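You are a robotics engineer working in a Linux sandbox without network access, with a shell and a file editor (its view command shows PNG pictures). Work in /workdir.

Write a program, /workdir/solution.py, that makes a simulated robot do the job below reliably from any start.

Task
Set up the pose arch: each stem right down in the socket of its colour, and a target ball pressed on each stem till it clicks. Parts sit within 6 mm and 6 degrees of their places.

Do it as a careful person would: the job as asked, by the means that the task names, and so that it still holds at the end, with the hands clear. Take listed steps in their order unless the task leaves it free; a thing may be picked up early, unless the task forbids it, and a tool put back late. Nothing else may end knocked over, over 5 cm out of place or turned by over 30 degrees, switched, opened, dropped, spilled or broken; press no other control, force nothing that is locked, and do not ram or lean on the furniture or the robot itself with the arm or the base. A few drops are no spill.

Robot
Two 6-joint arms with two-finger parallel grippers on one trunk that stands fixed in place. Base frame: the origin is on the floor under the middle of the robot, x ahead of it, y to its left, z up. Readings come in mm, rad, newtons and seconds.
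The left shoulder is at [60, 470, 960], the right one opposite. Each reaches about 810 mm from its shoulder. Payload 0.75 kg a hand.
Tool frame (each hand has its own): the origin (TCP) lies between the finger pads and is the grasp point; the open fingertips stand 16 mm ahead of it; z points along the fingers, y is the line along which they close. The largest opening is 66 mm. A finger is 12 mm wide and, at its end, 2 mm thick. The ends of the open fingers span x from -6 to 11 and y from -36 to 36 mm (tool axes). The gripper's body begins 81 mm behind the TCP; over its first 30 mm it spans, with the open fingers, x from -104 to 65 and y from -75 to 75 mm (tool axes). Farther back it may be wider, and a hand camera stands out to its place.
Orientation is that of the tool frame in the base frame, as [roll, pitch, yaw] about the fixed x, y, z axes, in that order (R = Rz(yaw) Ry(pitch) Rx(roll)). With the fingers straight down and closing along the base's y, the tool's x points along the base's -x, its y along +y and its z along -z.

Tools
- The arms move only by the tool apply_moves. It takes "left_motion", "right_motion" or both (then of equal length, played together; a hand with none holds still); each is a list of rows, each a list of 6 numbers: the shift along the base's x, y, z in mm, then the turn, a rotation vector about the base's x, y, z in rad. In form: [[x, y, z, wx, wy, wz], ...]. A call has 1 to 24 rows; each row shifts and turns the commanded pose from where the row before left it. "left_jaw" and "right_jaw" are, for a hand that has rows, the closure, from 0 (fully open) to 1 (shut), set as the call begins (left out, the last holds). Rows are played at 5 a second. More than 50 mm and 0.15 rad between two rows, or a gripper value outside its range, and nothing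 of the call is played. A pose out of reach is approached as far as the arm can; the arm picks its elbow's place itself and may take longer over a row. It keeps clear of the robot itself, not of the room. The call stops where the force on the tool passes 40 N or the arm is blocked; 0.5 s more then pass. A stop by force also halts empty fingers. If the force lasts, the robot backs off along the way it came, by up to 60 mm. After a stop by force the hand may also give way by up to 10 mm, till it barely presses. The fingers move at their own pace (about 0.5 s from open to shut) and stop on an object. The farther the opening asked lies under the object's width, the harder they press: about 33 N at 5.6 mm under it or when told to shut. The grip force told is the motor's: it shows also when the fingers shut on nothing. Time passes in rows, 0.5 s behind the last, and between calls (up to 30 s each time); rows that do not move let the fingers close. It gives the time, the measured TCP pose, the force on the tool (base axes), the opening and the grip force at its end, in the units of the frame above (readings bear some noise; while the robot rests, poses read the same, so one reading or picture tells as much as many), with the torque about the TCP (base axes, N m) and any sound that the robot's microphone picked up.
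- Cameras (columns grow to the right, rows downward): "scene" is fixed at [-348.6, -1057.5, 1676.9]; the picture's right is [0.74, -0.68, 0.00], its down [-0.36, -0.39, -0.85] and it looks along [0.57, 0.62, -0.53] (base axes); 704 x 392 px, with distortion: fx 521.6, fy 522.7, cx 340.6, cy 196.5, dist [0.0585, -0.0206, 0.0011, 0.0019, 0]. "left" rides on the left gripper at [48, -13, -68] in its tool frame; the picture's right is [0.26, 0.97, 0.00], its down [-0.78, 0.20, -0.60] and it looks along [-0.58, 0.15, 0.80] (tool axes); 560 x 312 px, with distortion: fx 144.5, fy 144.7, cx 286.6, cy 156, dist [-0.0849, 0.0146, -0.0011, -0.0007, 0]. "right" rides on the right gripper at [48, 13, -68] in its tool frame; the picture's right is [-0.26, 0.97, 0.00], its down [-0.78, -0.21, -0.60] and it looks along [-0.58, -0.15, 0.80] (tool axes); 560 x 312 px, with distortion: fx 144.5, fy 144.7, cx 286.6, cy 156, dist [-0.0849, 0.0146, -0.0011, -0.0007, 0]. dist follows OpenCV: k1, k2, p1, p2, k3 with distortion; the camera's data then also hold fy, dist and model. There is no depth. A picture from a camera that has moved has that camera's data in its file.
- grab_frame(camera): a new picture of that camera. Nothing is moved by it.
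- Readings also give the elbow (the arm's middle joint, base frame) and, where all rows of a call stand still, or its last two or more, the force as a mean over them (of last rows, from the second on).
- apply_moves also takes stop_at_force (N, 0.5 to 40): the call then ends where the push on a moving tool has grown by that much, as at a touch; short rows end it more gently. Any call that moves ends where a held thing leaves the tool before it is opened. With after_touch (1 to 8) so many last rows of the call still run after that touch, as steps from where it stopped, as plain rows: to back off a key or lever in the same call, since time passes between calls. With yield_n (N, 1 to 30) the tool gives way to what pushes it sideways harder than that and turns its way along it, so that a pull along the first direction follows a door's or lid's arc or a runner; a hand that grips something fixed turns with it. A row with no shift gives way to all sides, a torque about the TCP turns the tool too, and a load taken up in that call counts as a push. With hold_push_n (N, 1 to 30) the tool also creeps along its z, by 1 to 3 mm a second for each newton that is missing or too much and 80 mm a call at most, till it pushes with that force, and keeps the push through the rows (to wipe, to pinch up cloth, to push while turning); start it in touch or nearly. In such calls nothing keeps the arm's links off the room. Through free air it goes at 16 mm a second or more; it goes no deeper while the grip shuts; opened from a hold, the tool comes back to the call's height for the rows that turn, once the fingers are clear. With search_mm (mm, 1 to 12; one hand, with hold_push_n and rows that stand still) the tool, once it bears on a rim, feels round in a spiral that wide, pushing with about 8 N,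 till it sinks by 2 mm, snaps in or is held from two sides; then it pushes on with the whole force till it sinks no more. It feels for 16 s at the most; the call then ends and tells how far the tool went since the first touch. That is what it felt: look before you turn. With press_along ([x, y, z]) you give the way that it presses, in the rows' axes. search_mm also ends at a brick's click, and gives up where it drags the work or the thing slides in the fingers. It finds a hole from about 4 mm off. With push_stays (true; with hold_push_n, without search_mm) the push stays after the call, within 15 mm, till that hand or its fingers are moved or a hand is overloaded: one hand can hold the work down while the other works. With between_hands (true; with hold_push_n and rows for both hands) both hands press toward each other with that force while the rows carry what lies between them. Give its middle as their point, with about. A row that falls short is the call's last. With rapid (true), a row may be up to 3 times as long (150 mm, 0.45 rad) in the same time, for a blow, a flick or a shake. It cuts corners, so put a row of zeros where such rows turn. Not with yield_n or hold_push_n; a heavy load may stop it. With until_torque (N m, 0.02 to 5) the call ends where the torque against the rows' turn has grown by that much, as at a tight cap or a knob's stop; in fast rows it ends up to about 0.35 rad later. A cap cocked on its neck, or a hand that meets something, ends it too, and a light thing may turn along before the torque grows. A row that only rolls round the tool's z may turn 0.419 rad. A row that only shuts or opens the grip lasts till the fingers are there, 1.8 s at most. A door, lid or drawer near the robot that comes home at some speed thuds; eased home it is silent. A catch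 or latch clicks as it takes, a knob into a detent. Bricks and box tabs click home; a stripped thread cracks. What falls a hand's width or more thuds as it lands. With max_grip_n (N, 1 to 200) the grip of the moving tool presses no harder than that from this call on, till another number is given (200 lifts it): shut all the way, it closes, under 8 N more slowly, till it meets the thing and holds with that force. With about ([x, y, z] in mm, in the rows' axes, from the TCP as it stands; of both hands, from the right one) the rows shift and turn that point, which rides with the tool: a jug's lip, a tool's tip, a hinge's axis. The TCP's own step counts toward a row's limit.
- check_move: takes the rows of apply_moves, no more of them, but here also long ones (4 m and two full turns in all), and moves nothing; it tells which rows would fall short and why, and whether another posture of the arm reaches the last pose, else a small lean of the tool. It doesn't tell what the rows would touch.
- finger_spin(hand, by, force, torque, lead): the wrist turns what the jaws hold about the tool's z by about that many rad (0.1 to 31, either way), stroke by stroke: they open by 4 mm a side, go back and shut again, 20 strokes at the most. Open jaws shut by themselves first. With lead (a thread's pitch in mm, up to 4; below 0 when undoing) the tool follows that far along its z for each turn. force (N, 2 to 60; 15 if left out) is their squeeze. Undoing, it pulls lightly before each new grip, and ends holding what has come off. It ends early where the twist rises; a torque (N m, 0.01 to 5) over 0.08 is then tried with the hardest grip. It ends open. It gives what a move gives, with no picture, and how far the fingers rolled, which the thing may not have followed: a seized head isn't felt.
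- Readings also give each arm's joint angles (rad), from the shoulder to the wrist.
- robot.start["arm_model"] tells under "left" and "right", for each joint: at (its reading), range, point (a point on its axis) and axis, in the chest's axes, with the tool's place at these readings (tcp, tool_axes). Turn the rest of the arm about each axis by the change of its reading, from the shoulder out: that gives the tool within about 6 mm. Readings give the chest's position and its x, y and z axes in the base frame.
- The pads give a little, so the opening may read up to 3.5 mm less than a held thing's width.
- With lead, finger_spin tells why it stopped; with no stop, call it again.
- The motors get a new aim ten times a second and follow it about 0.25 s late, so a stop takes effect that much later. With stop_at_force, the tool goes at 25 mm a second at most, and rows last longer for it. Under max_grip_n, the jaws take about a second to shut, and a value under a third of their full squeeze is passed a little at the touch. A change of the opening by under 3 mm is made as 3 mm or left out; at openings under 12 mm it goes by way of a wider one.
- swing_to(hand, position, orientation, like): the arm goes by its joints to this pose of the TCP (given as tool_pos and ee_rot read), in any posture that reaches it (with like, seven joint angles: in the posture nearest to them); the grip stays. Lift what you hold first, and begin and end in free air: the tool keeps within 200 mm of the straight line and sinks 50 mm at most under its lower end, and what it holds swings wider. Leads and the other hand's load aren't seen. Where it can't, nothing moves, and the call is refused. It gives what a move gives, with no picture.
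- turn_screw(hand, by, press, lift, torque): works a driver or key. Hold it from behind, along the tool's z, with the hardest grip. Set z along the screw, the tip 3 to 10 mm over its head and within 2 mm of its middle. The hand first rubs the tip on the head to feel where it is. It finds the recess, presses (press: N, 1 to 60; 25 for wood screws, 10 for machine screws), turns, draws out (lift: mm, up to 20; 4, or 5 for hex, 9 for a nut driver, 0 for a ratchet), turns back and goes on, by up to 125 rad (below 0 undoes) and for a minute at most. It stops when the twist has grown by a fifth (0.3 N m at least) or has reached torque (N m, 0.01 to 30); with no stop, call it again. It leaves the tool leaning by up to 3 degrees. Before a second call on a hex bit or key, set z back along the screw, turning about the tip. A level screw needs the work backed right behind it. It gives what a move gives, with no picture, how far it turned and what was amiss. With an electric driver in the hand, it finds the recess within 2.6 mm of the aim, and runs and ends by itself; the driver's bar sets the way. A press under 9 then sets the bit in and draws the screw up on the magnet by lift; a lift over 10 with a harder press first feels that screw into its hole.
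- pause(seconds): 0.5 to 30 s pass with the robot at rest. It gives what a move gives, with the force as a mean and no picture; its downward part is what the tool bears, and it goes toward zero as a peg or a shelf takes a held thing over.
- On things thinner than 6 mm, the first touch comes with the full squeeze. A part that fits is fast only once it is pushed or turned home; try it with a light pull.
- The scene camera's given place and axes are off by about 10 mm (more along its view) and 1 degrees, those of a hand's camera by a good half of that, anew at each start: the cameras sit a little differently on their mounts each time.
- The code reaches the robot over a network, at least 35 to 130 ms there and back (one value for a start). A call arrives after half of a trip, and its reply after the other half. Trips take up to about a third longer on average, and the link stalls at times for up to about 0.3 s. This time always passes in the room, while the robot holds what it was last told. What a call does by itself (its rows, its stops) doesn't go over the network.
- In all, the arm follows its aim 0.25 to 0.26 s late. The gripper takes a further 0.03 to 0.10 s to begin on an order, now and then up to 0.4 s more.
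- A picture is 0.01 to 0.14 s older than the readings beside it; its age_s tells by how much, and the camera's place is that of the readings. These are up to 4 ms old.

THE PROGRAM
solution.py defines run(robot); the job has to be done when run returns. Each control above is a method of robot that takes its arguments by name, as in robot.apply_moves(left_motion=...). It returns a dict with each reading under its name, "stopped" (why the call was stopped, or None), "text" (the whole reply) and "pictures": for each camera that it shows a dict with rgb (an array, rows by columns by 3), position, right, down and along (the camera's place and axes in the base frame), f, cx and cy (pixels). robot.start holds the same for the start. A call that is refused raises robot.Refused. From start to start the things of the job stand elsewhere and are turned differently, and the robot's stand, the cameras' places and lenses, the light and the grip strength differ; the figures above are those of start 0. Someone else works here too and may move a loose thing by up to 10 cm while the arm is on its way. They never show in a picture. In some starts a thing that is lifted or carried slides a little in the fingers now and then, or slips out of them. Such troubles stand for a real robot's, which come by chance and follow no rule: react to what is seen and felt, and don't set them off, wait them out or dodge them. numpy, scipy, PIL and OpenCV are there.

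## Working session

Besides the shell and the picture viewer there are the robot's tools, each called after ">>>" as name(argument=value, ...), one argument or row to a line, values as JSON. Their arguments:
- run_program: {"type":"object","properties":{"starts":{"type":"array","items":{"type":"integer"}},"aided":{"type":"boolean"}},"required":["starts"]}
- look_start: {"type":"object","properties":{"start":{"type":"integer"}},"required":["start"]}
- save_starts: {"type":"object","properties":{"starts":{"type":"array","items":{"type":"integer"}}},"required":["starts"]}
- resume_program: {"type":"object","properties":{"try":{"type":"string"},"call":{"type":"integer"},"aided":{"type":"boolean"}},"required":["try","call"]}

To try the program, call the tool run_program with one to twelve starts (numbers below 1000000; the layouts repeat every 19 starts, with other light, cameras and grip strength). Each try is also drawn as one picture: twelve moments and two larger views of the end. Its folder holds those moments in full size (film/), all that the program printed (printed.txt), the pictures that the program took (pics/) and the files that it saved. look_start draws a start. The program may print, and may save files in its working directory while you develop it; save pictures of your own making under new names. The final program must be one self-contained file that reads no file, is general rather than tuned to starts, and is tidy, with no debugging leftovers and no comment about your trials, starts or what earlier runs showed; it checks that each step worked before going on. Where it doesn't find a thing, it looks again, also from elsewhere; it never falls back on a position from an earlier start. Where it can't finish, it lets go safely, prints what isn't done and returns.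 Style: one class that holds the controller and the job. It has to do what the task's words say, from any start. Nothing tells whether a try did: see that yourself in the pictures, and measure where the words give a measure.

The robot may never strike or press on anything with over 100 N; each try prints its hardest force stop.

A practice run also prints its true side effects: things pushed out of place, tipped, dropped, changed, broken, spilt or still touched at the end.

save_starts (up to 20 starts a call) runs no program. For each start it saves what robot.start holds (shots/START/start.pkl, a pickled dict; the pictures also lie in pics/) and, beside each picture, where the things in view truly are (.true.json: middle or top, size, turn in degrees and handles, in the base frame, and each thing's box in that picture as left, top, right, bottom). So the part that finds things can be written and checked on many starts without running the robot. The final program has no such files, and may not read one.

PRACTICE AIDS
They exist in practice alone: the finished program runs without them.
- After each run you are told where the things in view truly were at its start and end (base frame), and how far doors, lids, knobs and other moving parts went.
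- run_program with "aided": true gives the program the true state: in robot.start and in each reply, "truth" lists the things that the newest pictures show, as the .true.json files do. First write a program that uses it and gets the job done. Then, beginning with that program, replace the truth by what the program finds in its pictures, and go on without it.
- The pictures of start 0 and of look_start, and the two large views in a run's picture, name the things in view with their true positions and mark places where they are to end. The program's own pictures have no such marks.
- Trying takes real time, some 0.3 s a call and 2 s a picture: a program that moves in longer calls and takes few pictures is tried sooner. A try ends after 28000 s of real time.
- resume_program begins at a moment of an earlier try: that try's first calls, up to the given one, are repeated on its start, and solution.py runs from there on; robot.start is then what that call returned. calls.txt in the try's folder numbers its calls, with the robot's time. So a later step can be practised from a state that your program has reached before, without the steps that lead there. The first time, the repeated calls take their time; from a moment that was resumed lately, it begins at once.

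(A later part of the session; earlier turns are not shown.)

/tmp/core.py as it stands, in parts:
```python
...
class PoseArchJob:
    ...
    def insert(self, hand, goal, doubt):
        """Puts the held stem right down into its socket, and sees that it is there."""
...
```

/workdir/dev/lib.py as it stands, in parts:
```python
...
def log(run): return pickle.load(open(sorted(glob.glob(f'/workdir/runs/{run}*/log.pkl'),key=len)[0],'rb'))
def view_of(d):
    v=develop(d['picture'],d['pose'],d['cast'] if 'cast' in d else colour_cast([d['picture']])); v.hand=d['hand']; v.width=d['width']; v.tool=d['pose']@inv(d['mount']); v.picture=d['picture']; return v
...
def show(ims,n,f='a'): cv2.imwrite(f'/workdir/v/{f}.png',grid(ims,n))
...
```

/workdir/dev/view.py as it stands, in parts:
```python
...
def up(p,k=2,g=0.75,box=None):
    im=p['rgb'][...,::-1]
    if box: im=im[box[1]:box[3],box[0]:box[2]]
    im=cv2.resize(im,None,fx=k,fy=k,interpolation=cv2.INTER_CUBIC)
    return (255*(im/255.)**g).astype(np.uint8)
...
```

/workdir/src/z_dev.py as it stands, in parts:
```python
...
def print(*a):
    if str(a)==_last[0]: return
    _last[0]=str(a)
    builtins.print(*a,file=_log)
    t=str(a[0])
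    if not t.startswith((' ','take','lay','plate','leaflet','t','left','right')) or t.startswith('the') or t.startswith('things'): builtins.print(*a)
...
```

```bash
cd /workdir && for s in 381 383 389 392; do echo "== $s"; grep -n -E "FAULT|found|lost|no hand|no longer|blocked|force|Not done|set up|isn't|can't" runs/032_start$s/log.txt | grep -v "text:" | awk '{k=$0; sub(/^[0-9]+:/,"",k); if(k!=p) print substr($0,1,210); p=k}' | head -24; done
```

```text
== 381
96:FAULT drop purple stem [-215.    1.   48.] 205
97:FAULT stop
98:  lost purple stem [-214.04  -39.47   53.1 ]
99:  found purple stem [(array([84.,  4.]), array([89., 18.])), (array([109.,   3.]), array([119.,  19.])), (array([82., 14.]), array([89., 15.])), (array([130.,   9.]), array([143.,  12.]))] [-214.71  -41.27  
100:no hand can take a part for the purple place
103:FAULT moved purple stem 84 215
104:no hand can take a part for the purple place
108:FAULT moved purple stem 61 215
109:no hand can take a part for the purple place
114:FAULT moved purple stem 40 215
115:no hand can take a part for the purple place
187:  lost ball [ -2.33   2.74 203.05]
210:  lost ball [ -41.05 -102.2   160.17]
250:the right arm stopped in row 3 (right hand): the arm was blocked; the commanded pose is now the measured one
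640:  lost ball [-213.67  -33.19   27.13]
728:  lost ball [-41.4  102.62 160.03]
794:  lost ball [  2.23 186.14 103.61]
809:no hand can take a part for the purple place
907:Not done: the purple stem isn't in its socket; the purple stem has no ball
== 383
22:FAULT drop green stem [ 32.   4. 177.] 64
24:the green stem is no longer between the pads
25:  lost green stem [-17.75   1.82 114.21]
26:  found green stem [(array([130.,   0.]), array([150.,   0.])), (array([76.,  0.]), array([91.,  0.])), (array([130.,  21.]), array([148.,  28.])), (array([85., 16.]), array([156.,  33.]))] [31.97  2.17  8.8
27:FAULT moved green stem 66 78
28:no hand can take a part for the green place
30:FAULT moved green stem 74 78
33:  lost green stem [53.83  6.19  8.8 ]
35:  found green stem [(array([27.,  0.]), array([43.,  0.])), (array([25.,  0.]), array([49.,  0.])), (array([17.,  1.]), array([38., 11.])), (array([21.,  9.]), array([42., 20.]))] [ 70.62 -65.77 -12.42 -44.3
36:  found green stem [(array([66.,  0.]), array([86.,  0.])), (array([73.,  0.]), array([90.,  1.])), (array([72.,  0.]), array([88.,  0.])), (array([73.,  0.]), array([90.,  0.]))] [  29.96    5.6   146.22 -1
43:  lost green stem [ 32.28   1.93 143.54]
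45:  found green stem [(array([52.,  0.]), array([70.,  0.])), (array([51.,  0.]), array([73.,  0.])), (array([55.,  0.]), array([72.,  0.])), (array([8., 0.]), array([86.,  0.]))] [34.2   1.99 27.27 -0.42 -0.5
48:  lost green stem [34.2   1.99 27.27]
50:  found green stem [(array([103.,   0.]), array([146.,   0.])), (array([92.,  0.]), array([138.,   0.])), (array([81., 33.]), array([121.,  61.])), (array([59., 38.]), array([184.,  81.]))] [32.97  4.7   0.5
56:the left arm stopped in row 4 (left hand): the force on the tool passed its limit at 44 N (the readings are from after the stop); the commanded pose is now the measured one
65:  lost green stem [33.69  2.56  0.56]
71:  found green stem [(array([68.,  0.]), array([159.,   0.])), (array([82.,  0.]), array([139.,   0.])), (array([84., 28.]), array([144.,  63.])), (array([79., 13.]), array([128.,  59.]))] [36.5   4.36  4.2  
72:FAULT moved green stem 19 179
79:  lost green stem [54.76  8.59  4.2 ]
86:  found green stem [(array([49.,  0.]), array([166.,   0.])), (array([33.,  0.]), array([130.,   0.])), (array([28., 29.]), array([99., 59.])), (array([33., 23.]), array([150.,  73.]))] [  2.58  -4.03  47.26
93:  found green stem [(array([12.,  4.]), array([64.,  6.])), (array([9., 2.]), array([73.,  5.])), (array([8., 2.]), array([56.,  5.])), (array([11.,  2.]), array([73., 12.]))] [ -5.23  44.27 132.27 106.72 10
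99:  found green stem [(array([23.,  0.]), array([133.,   0.])), (array([31.,  0.]), array([138.,   0.])), (array([37.,  6.]), array([157.,  42.])), (array([12., 11.]), array([119.,  37.]))] [ 32.42  -0.84  81.
129:  found green stem [(array([67.,  0.]), array([108.,   0.])), (array([54.,  2.]), array([106.,   9.])), (array([63.,  0.]), array([108.,   0.])), (array([63., 10.]), array([100.,  14.]))] [31.06 -3.11 12.16
145:  lost green stem [30.91  3.97  9.8 ]
== 389
61:FAULT drop red stem [-141.  244.   91.] 141
62:FAULT stop
63:  lost red stem [-140.96  243.47   50.24]
64:  found red stem [(array([67., 29.]), array([73., 38.])), (array([61., 29.]), array([66., 39.])), (array([58.,  0.]), array([67.,  0.])), (array([69.,  0.]), array([80.,  0.]))] [-139.56  246.48    6.17    0
71:FAULT drop red stem [-26. 197. 126.] 173
73:the red stem is no longer between the pads
74:  lost red stem [  0.57 128.96  85.59]
75:  found red stem [(array([10., 11.]), array([145.,  24.])), (array([ 6., 12.]), array([136.,  21.])), (array([11.,  5.]), array([147.,  12.])), (array([11.,  6.]), array([148.,  11.]))] [-10.41 215.46   8.57
76:  found red stem [(array([27.,  5.]), array([87., 20.])), (array([12., 12.]), array([146.,  22.])), (array([24.,  6.]), array([101.,  22.])), (array([24.,  6.]), array([161.,  26.]))] [-11.11 217.54   8.44  
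77:  found red stem [(array([13., 18.]), array([144.,  27.])), (array([10., 12.]), array([141.,  19.])), (array([8., 6.]), array([143.,  14.])), (array([10.,  5.]), array([143.,  16.]))] [ -8.13 211.54   7.5   
78:  found red stem [(array([24.,  9.]), array([161.,  22.])), (array([13.,  5.]), array([167.,  20.])), (array([28.,  4.]), array([158.,  18.])), (array([24.,  2.]), array([162.,  14.]))] [ -6.62 202.3   16.19
79:  found red stem [(array([21.,  4.]), array([160.,  16.])), (array([9., 7.]), array([115.,  21.])), (array([22.,  2.]), array([165.,  20.])), (array([19.,  2.]), array([167.,  23.]))] [ -10.31  136.54   56.4
80:  found red stem [(array([12., 16.]), array([144.,  26.])), (array([11., 14.]), array([174.,  23.])), (array([13.,  3.]), array([140.,  13.])), (array([14.,  7.]), array([172.,  17.]))] [-11.3  212.06   6.57
81:  found red stem [(array([97.,  6.]), array([107.,  11.])), (array([100.,   8.]), array([149.,  14.])), (array([97.,  5.]), array([106.,  26.])), (array([93.,  4.]), array([102.,  27.]))] [-47.57 212.2    3.
82:no hand can take a part for the red place
90:FAULT moved red stem 79 267
91:no hand can take a part for the red place
94:FAULT moved red stem 82 267
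95:no hand can take a part for the red place
213:  lost ball [  0.23   0.98 202.78]
234:  lost ball [ -38.27 -100.63  163.48]
261:  lost ball [-40.19 102.09 160.95]
317:the right arm stopped in row 3 (right hand): the arm was blocked; the commanded pose is now the measured one
527:  lost ball [  -1.14 -186.68  102.38]
== 392
21:FAULT drop green stem [-139.  198.   99.] 56
22:FAULT stop
24:the green stem is no longer between the pads
25:  lost green stem [  7.61  17.35 110.75]
26:  found green stem [(array([11.,  0.]), array([68.,  0.])), (array([5., 0.]), array([80.,  0.])), (array([ 6., 10.]), array([69., 21.])), (array([12.,  6.]), array([73., 14.]))] [-12.06  10.61  28.93  -1.41 
27:  found green stem [(array([8., 0.]), array([20.,  0.])), (array([12.,  0.]), array([24.,  0.])), (array([9., 9.]), array([20., 45.])), (array([8., 9.]), array([30., 37.]))] [  2.34   3.01  61.25  32.36 -21.
28:  found green stem [(array([16.,  1.]), array([107.,   3.])), (array([12.,  1.]), array([106.,   1.])), (array([9., 8.]), array([72., 27.])), (array([20., 12.]), array([132.,  28.]))] [-81.79 -51.45   1.32 -
29:  found green stem [(array([12.,  7.]), array([74., 25.])), (array([6., 7.]), array([76., 26.])), (array([13.,  0.]), array([77.,  0.])), (array([10.,  0.]), array([50.,  0.]))] [-203.   -212.49  -19.67  -10
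30:  found green stem [(array([ 2., 12.]), array([93., 21.])), (array([ 2., 12.]), array([102.,  24.])), (array([4., 1.]), array([91.,  1.])), (array([8., 0.]), array([98.,  1.]))] [ -66.   -341.37    2.91  -17
31:  found green stem [(array([ 4., 15.]), array([151.,  34.])), (array([ 1., 16.]), array([164.,  36.])), (array([3., 3.]), array([158.,  10.])), (array([2., 3.]), array([131.,   5.]))] [-233.76 -343.32   71.8
32:  found green stem [(array([47.,  5.]), array([182.,  20.])), (array([24.,  6.]), array([138.,  14.])), (array([46.,  0.]), array([170.,   0.])), (array([41.,  0.]), array([152.,   0.]))] [-100.46 -437.68  1
33:  found green stem [(array([6., 9.]), array([166.,  16.])), (array([14.,  6.]), array([152.,  23.])), (array([2., 4.]), array([161.,   9.])), (array([14.,  3.]), array([178.,   8.]))] [-168.5  -483.91   60.8
34:  found green stem [(array([20.,  0.]), array([87.,  0.])), (array([24.,  0.]), array([82.,  0.])), (array([15.,  5.]), array([89., 25.])), (array([18., 12.]), array([89., 30.]))] [  55.93 -132.84   -6.97   
35:  found green stem [(array([13.,  4.]), array([113.,  24.])), (array([12.,  8.]), array([115.,  21.])), (array([15.,  0.]), array([111.,   0.])), (array([12.,  0.]), array([132.,   0.]))] [ -2.43   4.03  39.
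36:  found green stem [(array([7., 0.]), array([38.,  0.])), (array([4., 0.]), array([25.,  0.])), (array([ 6., 10.]), array([24., 16.])), (array([7., 9.]), array([32., 16.]))] [ 17.76  14.62  34.1   24.98 -41.
37:  found green stem [(array([32.,  3.]), array([128.,   6.])), (array([31.,  0.]), array([125.,   4.])), (array([28.,  0.]), array([129.,   0.])), (array([11.,  0.]), array([103.,   0.]))] [ -62.05 -294.97  1
116:FAULT drop blue stem [-146.  221.  125.] 411
117:FAULT stop
118:  lost blue stem [-178.25  220.78   84.31]
119:  found blue stem [(array([119.,  14.]), array([144.,  15.])), (array([122.,  15.]), array([144.,  16.])), (array([133.,  10.]), array([158.,  18.])), (array([138.,  11.]), array([172.,  18.]))] [-108.61  1
120:no hand can take a part for the blue place
122:FAULT moved blue stem 22 421
123:no hand can take a part for the blue place
127:FAULT moved blue stem 50 421
```

```bash
cd /workdir && cat > /tmp/r1.py <<'E'
import sys; sys.path.insert(0,'/workdir/dev')
from lib import *
for s in (381,383,389,392):
    V,M=log('032_start%d'%s)
    print(s,len(V))
    for i,d in enumerate(V):
        if 'find_stem' in d['by'] or 'sweep' in d['by'] and i>30 or 'circle' in d['by'] and 'find_stem' in ' '.join(d['by']):
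            lost=[n for n,st,p in d['things'] if st=='lost']
            print('  ',i,d['call'],d['by'],lost)
print(V[40]['truth'][:3])
E
python3 /tmp/r1.py | head -70 | cut -c1-900
```

```text
381 141
   46 209 ['look_at', 'sweep', 'find_stem'] ['purple stem']
   47 211 ['look_at', 'circle', 'find_stem'] ['purple stem']
   48 213 ['look_at', 'circle', 'find_stem'] ['purple stem']
   49 215 ['look_at', 'circle', 'find_stem'] ['purple stem']
   106 756 ['look_at', 'sweep', 'find_balls'] []
   107 758 ['look_at', 'sweep', 'find_balls'] []
   108 760 ['look_at', 'sweep', 'find_balls'] []
383 300
   23 71 ['look_at', 'sweep', 'find_stem'] ['green stem']
   24 74 ['look_at', 'circle', 'find_stem'] ['green stem']
   25 76 ['look_at', 'circle', 'find_stem'] ['green stem']
   26 78 ['look_at', 'circle', 'find_stem'] ['green stem']
   30 88 ['look_at', 'sweep', 'find_stem'] ['green stem']
   31 92 ['look_at', 'circle', 'find_stem'] ['green stem']
   32 94 ['look_at', 'circle', 'find_stem'] ['green stem']
   33 96 ['look_at', 'circle', 'find_stem'] ['green stem']
   34 99 ['look_at', 'sweep', 'find_stem'] ['green stem']
   35 102 ['look_at', 'circle', 'find_stem'] ['green stem']
   36 104 ['look_at', 'circle', 'find_stem'] ['green stem']
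   37 106 ['look_at', 'circle', 'find_stem'] ['green stem']
   44 125 ['look_at', 'sweep', 'find_stem'] ['green stem']
   45 128 ['look_at', 'circle', 'find_stem'] ['green stem']
   46 130 ['look_at', 'circle', 'find_stem'] ['green stem']
   47 132 ['look_at', 'circle', 'find_stem'] ['green stem']
   51 144 ['look_at', 'sweep', 'find_stem'] ['green stem']
   52 146 ['look_at', 'circle', 'find_stem'] ['green stem']
   53 148 ['look_at', 'circle', 'find_stem'] ['green stem']
   54 150 ['look_at', 'circle', 'find_stem'] ['green stem']
   57 173 ['look_at', 'sweep', 'find_stem'] ['green stem']
   58 175 ['look_at', 'circle', 'find_stem'] ['green stem']
   59 177 ['look_at', 'circle', 'find_stem'] ['green stem']
   60 179 ['look_at', 'circle', 'find_stem'] ['green stem']
   63 187 ['look_at', 'sweep', 'find_stem'] ['green stem']
   64 190 ['look_at', 'circle', 'find_stem'] ['green stem']
   65 192 ['look_at', 'circle', 'find_stem'] ['green stem']
   66 194 ['look_at', 'circle', 'find_stem'] ['green stem']
   67 197 ['look_at', 'sweep', 'find_stem'] ['green stem']
   68 200 ['look_at', 'circle', 'find_stem'] ['green stem']
   69 202 ['look_at', 'circle', 'find_stem'] ['green stem']
   70 204 ['look_at', 'circle', 'find_stem'] ['green stem']
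   71 206 ['look_at', 'sweep', 'find_stem'] ['green stem']
   72 209 ['look_at', 'circle', 'find_stem'] ['green stem']
   73 211 ['look_at', 'circle', 'find_stem'] ['green stem']
   74 213 ['look_at', 'circle', 'find_stem'] ['green stem']
   75 215 ['look_at', 'sweep', 'find_stem'] ['green stem']
   76 217 ['look_at', 'sweep', 'find_stem'] ['green stem']
   77 220 ['look_at', 'sweep', 'find_stem'] ['green stem']
   78 223 ['look_at', 'sweep', 'find_stem'] ['green stem']
   79 226 ['look_at', 'sweep', 'find_stem'] ['green stem']
   80 229 ['look_at', 'sweep', 'find_stem'] ['green stem']
   81 232 ['look_at', 'sweep', 'find_stem'] ['green stem']
   82 235 ['look_at', 'sweep', 'find_stem'] ['green stem']
   83 238 ['look_at', 'sweep', 'find_stem'] ['green stem']
   84 241 ['look_at', 'sweep', 'find_stem'] ['green stem']
   85 244 ['look_at', 'sweep', 'find_stem'] ['green stem']
   86 247 ['look_at', 'sweep', 'find_stem'] ['green stem']
   87 249 ['look_at', 'sweep', 'find_stem'] ['green stem']
   88 252 ['look_at', 'sweep', 'find_stem'] ['green stem']
   89 255 ['look_at', 'circle', 'find_stem'] ['green stem']
   90 257 ['look_at', 'circle', 'find_stem'] ['green stem']
   91 259 ['look_at', 'circle', 'find_stem'] ['green stem']
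   93 273 ['look_at', 'sweep', 'find_stem'] ['green stem']
   94 275 ['look_at', 'sweep', 'find_stem'] ['green stem']
   95 277 ['look_at', 'circle', 'find_stem'] ['green stem']
   96 279 ['look_at', 'circle', 'find_stem'] ['green stem']
   97 281 ['look_at', 'circle', 'find_stem'] ['green stem']
   98 284 ['look_at', 'sweep', 'find_stem'] ['green stem']
   99 287 ['look_at', 'circle', 'find_stem'] ['green stem']
   100 289 ['look_at', 'circle', 'find_stem'] ['green stem']Traceback (most recent call last):
  File "/tmp/r1.py", line 9, in <module>
    print('  ',i,d['call'],d['by'],lost)
    ~~~~~^^^^^^^^^^^^^^^^^^^^^^^^^^^^^^^
BrokenPipeError: [Errno 32] Broken pipe
```

```bash
cd /workdir && cat > /tmp/r2.py <<'E'
import sys; sys.path.insert(0,'/workdir/dev')
from lib import *
ims=[]
for s in (381,383,389,392):
    V,M=log('032_start%d'%s)
    idx=[i for i,d in enumerate(V) if 'find_stem' in d['by']]
    print(s,[ (i,V[i]['by'][1][0]) for i in idx][:70] if s>383 else len(idx))
V,M=log('032_start383')
print([t for t in V[24]['truth'] if 'stem' in str(t.get('name'))][:2])
E
python3 /tmp/r2.py | cut -c1-1500
```

```text
381 4
383 157
389 [(33, 's'), (34, 's'), (35, 'c'), (36, 'c'), (37, 'c'), (45, 's'), (46, 'c'), (47, 'c'), (48, 'c'), (49, 's'), (50, 's'), (51, 'c'), (52, 'c'), (53, 'c'), (54, 's'), (55, 'c'), (56, 'c'), (57, 'c'), (58, 's'), (59, 's'), (60, 's'), (61, 's'), (62, 'c'), (63, 'c'), (64, 'c'), (65, 's'), (66, 's'), (67, 'c'), (68, 'c'), (69, 'c'), (70, 's'), (71, 's'), (72, 's'), (73, 's'), (74, 's'), (75, 'c'), (76, 'c'), (77, 'c'), (78, 's'), (79, 'c'), (80, 'c'), (81, 'c')]
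392 [(22, 's'), (23, 'c'), (24, 'c'), (25, 'c'), (26, 's'), (27, 's'), (28, 'c'), (29, 'c'), (30, 'c'), (31, 's'), (32, 'c'), (33, 'c'), (34, 'c'), (35, 's'), (36, 's'), (37, 'c'), (38, 'c'), (39, 'c'), (40, 's'), (41, 's'), (42, 'c'), (43, 'c'), (44, 'c'), (45, 's'), (46, 's'), (47, 'c'), (48, 'c'), (49, 'c'), (50, 's'), (51, 's'), (52, 'c'), (53, 'c'), (54, 'c'), (55, 's'), (56, 's'), (57, 'c'), (58, 'c'), (59, 'c'), (60, 's'), (61, 'c'), (62, 'c'), (63, 'c'), (64, 's'), (65, 's'), (66, 'c'), (67, 'c'), (68, 'c'), (69, 's'), (70, 'c'), (71, 'c'), (72, 'c'), (73, 's'), (74, 's'), (75, 'c'), (76, 'c'), (77, 'c'), (78, 's'), (79, 's'), (80, 'c'), (81, 'c'), (82, 'c'), (83, 's'), (84, 's'), (85, 'c'), (86, 'c'), (87, 'c'), (88, 's'), (89, 's'), (90, 'c'), (91, 'c')]
[{'name': 'red stem', 'centre': [320.0, 225.0, 788.0], 'size': [12.0, 12.0, 84.0], 'yaw': -90.0, 'tilt': 0, 'foot_top_z': [746.0, 830.0]}, {'name': 'yellow stem', 'centre': [320.0, 360.0, 798.0], 'size': [12.0, 12.0, 104.0], 'yaw': -90.0, 'tilt': 0, 'foot_top_z': [746.0, 850.0]}]
```

```bash
cd /workdir && cat > /tmp/r3.py <<'E'
import sys; sys.path.insert(0,'/workdir/dev')
from lib import *
ims=[]
for s,idx,c in ((381,(46,47,48),'purple'),(383,(23,24,25,26),'green'),(389,(45,46,47,48,78),'red'),(392,(22,23,24,31),'green')):
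    V,M=log('032_start%d'%s)
    for i in idx:
        d=V[i]; v=view_of(d)
        ims.append(up(v.picture,1,0.7)[:240,70:490].copy())
        cv2.putText(ims[-1],'%d %d'%(s,i),(5,15),0,0.5,(0,255,255),1)
        print(s,i,[ (t['centre'],t['yaw'],t['tilt'],t.get('foot_top_z')) for t in d['truth'] if t['name']==c+' stem'])
show(ims,4)
E
python3 /tmp/r3.py
```

```text
381 46 [([295.0, -121.0, 746.0], -136.0, 90, [740.0, 752.0])]
381 47 [([295.0, -121.0, 746.0], -136.0, 90, [740.0, 752.0])]
381 48 [([295.0, -121.0, 746.0], -136.0, 90, [740.0, 752.0])]
383 23 [([492.0, -16.0, 812.0], 1.0, 0, [750.0, 874.0])]
383 24 [([492.0, -16.0, 812.0], 1.0, 0, [750.0, 874.0])]
383 25 [([492.0, -16.0, 812.0], 1.0, 0, [750.0, 874.0])]
383 26 [([492.0, -16.0, 812.0], 1.0, 0, [750.0, 874.0])]
389 45 [([603.0, 290.0, 746.0], -95.0, 90, [740.0, 752.0])]
389 46 [([603.0, 290.0, 746.0], -95.0, 90, [740.0, 752.0])]
389 47 [([603.0, 290.0, 746.0], -95.0, 90, [740.0, 752.0])]
389 48 [([603.0, 290.0, 746.0], -95.0, 90, [740.0, 752.0])]
389 78 [([603.0, 290.0, 746.0], -95.0, 90, [740.0, 752.0])]
392 22 [([471.0, -68.0, 881.0], -32.0, 19, [819.0, 942.0])]
392 23 [([327.0, -518.0, 995.0], -175.0, 15, [933.0, 1057.0])]
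392 24 [([327.0, -518.0, 995.0], -175.0, 15, [933.0, 1057.0])]
392 31 [([304.0, -73.0, 898.0], -180.0, 57, [859.0, 937.0])]
```

View /workdir/v/a.png

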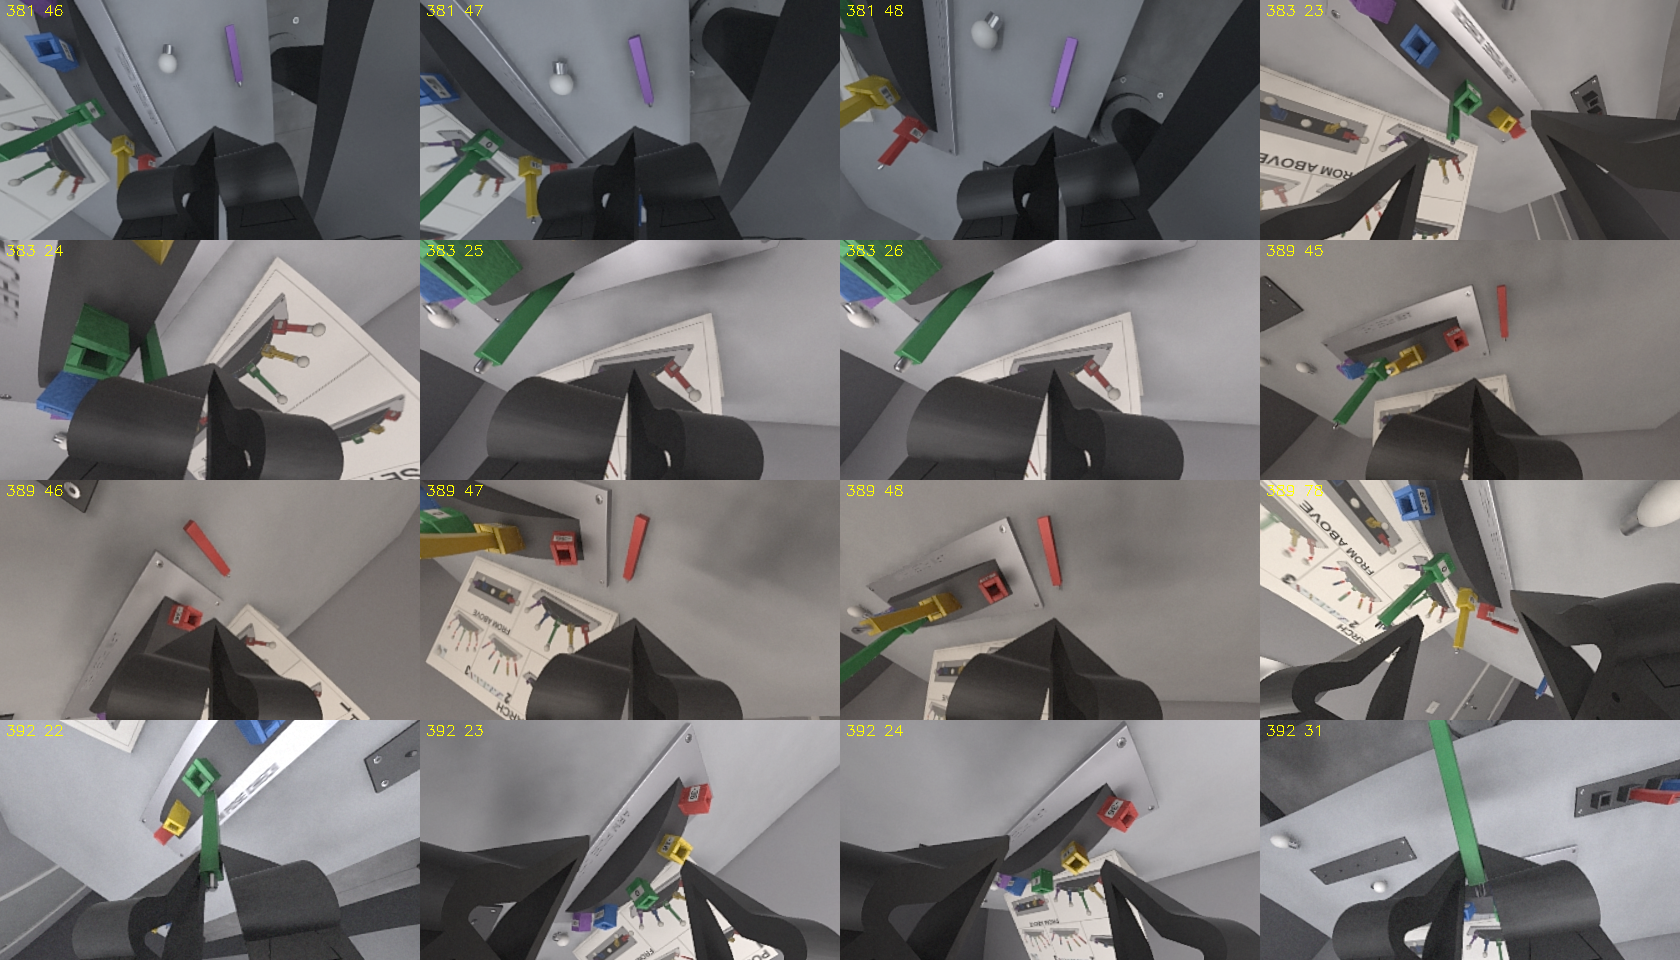

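```bash
cd /workdir && sed -n 1,22p src/b2_ball.py; grep -n "def held_stem" -A22 src/b2_ball.py; grep -n -B3 -A6 "left the tool" runs/019_start5/printed.txt | cut -c1-250 | head -30; cat > /tmp/r4.py <<'E'
import sys; sys.path.insert(0,'/workdir/dev')
from lib import *
V,M=log('019_start5')
for m in M[-400:]:
    pass
import re
t=open('/workdir/runs/019_start5/calls.txt').read().split('\n')
print([l[:200] for l in t if 'left the' in l])
prev=None
for m in M:
    if prev is not None and m[1]==prev[1] and prev[6]>8 and prev[6]<14 and m[6]<8: print(prev[0],prev[6],m[0],m[6],m[7])
    prev=m
E
python3 /tmp/r4.py
```

```text
def limb(view, centres, radii, count=24):
    """Rings of points round the lines of sight to these centres, indexed by centre, radius and direction."""
    sight = unit(centres - view.pose[:3, 3])
    sideways = unit(np.cross(sight, view.pose[:3, 1]))
    around = np.arange(count)[:, None] * 2 * np.pi / count
    ways = np.cos(around) * sideways[:, None] + np.sin(around) * np.cross(sight, sideways)[:, None]
    return centres[:, None, None] + np.array(radii)[:, None, None] * ways[:, None]


def roundness(view, centres):
    """How much each centre looks like that of a ball: 1 for a pale disc of its size on a plain ground."""
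    pixels = project(view, limb(view, centres, BALL_RADIUS * np.array([0.35, 0.75, 1.3])))
    pale = sample(view.colours["pale"], pixels)
    return ((pale[:, :2].min(1) - pale[:, 2]) * in_frame(view, pixels[:, 2], 0)).mean(1)


def ball_candidates(view, table, blockers):
    """The places on the table where a picture shows something like a ball, each with its roundness."""
    places = lattice(range(200, 800, 3), range(-700, 600, 3), table + 17)[:, :, 0]
    pixels = project(view, places)
88:def held_stem(sights, stem, grip):
89-    """The grip that pictures (with poses in the tool's frame) show for a stem that may have slid and turned."""
90-    pivot = pointing((PAD_X, 0, 9), grip[:3, 2] * (1, 0, 1))
91-    near, far = (match(sights, placed(stem, grip), pivot, spread((0.2, 0.2, mm), (0.4, degrees, 0.5)))
92-                 for mm, degrees in ((5, 4), (8, 15)))
93-    return far if far.count > 1.15 * near.count + 4 * len(sights) else near
94-
95-
96-def held_ball(sights, ball, grip, down):
97-    """The same for a ball. Its distance can't be seen well, so a slide is taken to have gone downward."""
98-    def best(slides, turns):
99-        fits = []
100-        for slide, degrees in product(slides, turns):
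101-            centre = grip[:3, 3] + slide
102-            pivot = pointing(centre, (centre - sights[0][0].pose[:3, 3]) * (1, 0, 1))
103-            start = shift(*centre) @ turn("y", degrees) @ shift(*-grip[:3, 3]) @ grip
104-            fits.append(fit(sights, placed(ball, start), pivot, spread((2, 0.2, 0.15), (0.8, 0.6, 0.8)), (4, 3, 2)))
105-            fits[-1].count -= 0.002 * abs(degrees) * fits[-1].count
106-        return max(fits, key=lambda found: found.count)
107-
108-    stayed = best(np.outer((0, -1.5, 1.5), (0.86, 0, 0.5)), [0])
109-    if stayed.share > 0.7:
110-        return stayed
140-  locate [53. 10.] [77. 15.]
141-  change [-1.2  -0.27  1.54  0.78 -1.51 -0.09]
142-  width 11.0 26.1
143:   #347 text: stopped in row 5 (right hand): the held thing left the tool; the commanded pose is now the measured one
144:the right arm stopped in row 5 (right hand): the held thing left the tool; the commanded pose is now the measured one
145-  lost blue stem [-136.6    52.3    47.77]
146-  found blue stem [(array([167.,   9.]), array([191.,  15.])), (array([169.,  11.]), array([193.,  17.])), (array([166.,   8.]), array([191.,  18.])), (array([166.,   8.]), array([191.,  18.]))] [-136.55   48.15    4.81   70.15  -71.04   71.05]
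147-take blue stem left [ 25.     0.    13.    -0.   -90.01  -0.  ] [-0.96  0.84  1.29  0.07  0.98  0.61] 356
148-  locate [40.  4.] [40.  4.]
149-  change [-0.45  1.26 -0.57  0.07 -0.33 -0.16]
150-  width 11.0 26.0
[]
346 11.0 347 0.0 move
```

```bash
cd /workdir && cp -r src /tmp/src_bak5 && grep -n "def mask_out" -A12 src/*.py; grep -n "largest_cluster\|painted(" src/[a-e]*.py | cut -c1-140; cat /tmp/ed.py
```

```text
src/b2_ball.py:72:def mask_out(view, things):
src/b2_ball.py-73-    """A map that is 1 where none of these things, which are close to the camera, is in the picture."""
src/b2_ball.py-74-    mask = np.ones(view.grey.shape, np.float32)
src/b2_ball.py-75-    for thing in things:
src/b2_ball.py-76-        for body in thing.solids:
src/b2_ball.py-77-            pixels = project(view, carry(thing.pose, body.corners))
src/b2_ball.py-78-            cv2.fillConvexPoly(mask, cv2.convexHull(np.clip(pixels, -2000, 2000).round().astype(np.int32)), 0)
src/b2_ball.py-79-    return cv2.erode(mask, np.ones((5, 5)))
src/b2_ball.py-80-
src/b2_ball.py-81-
src/b2_ball.py-82-def likeliest(ways, evidence):
src/b2_ball.py-83-    """The mean of the ways round the best one."""
src/b2_ball.py-84-    near = angle(ways, ways[np.argmax(evidence)]) < 20
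src/b_vis.py:231:def painted(view, colour, points, blockers):
src/b_vis.py:239:def largest_cluster(points, reach):
src/e_find.py:85:        in_sight, shown = np.sum([painted(view, stem.colour, points, [socket, self.leaflet]) for view in views], 0)
src/e_find.py:86:        return largest_cluster(points[(shown == in_sight) & (shown >= min(len(views), 2))], STEM_LENGTH[stem.colour])
src/e_find.py:130:            in_sight, shown = painted(views[0], part.colour, carry(pose, part.spine[:-2]), self.blockers(views[0], [part])
def sub(f,a,b):
    f='/workdir/'+f; s=open(f).read(); assert s.count(a)==1,(f,a,s.count(a)); open(f,'w').write(s.replace(a,b))
```

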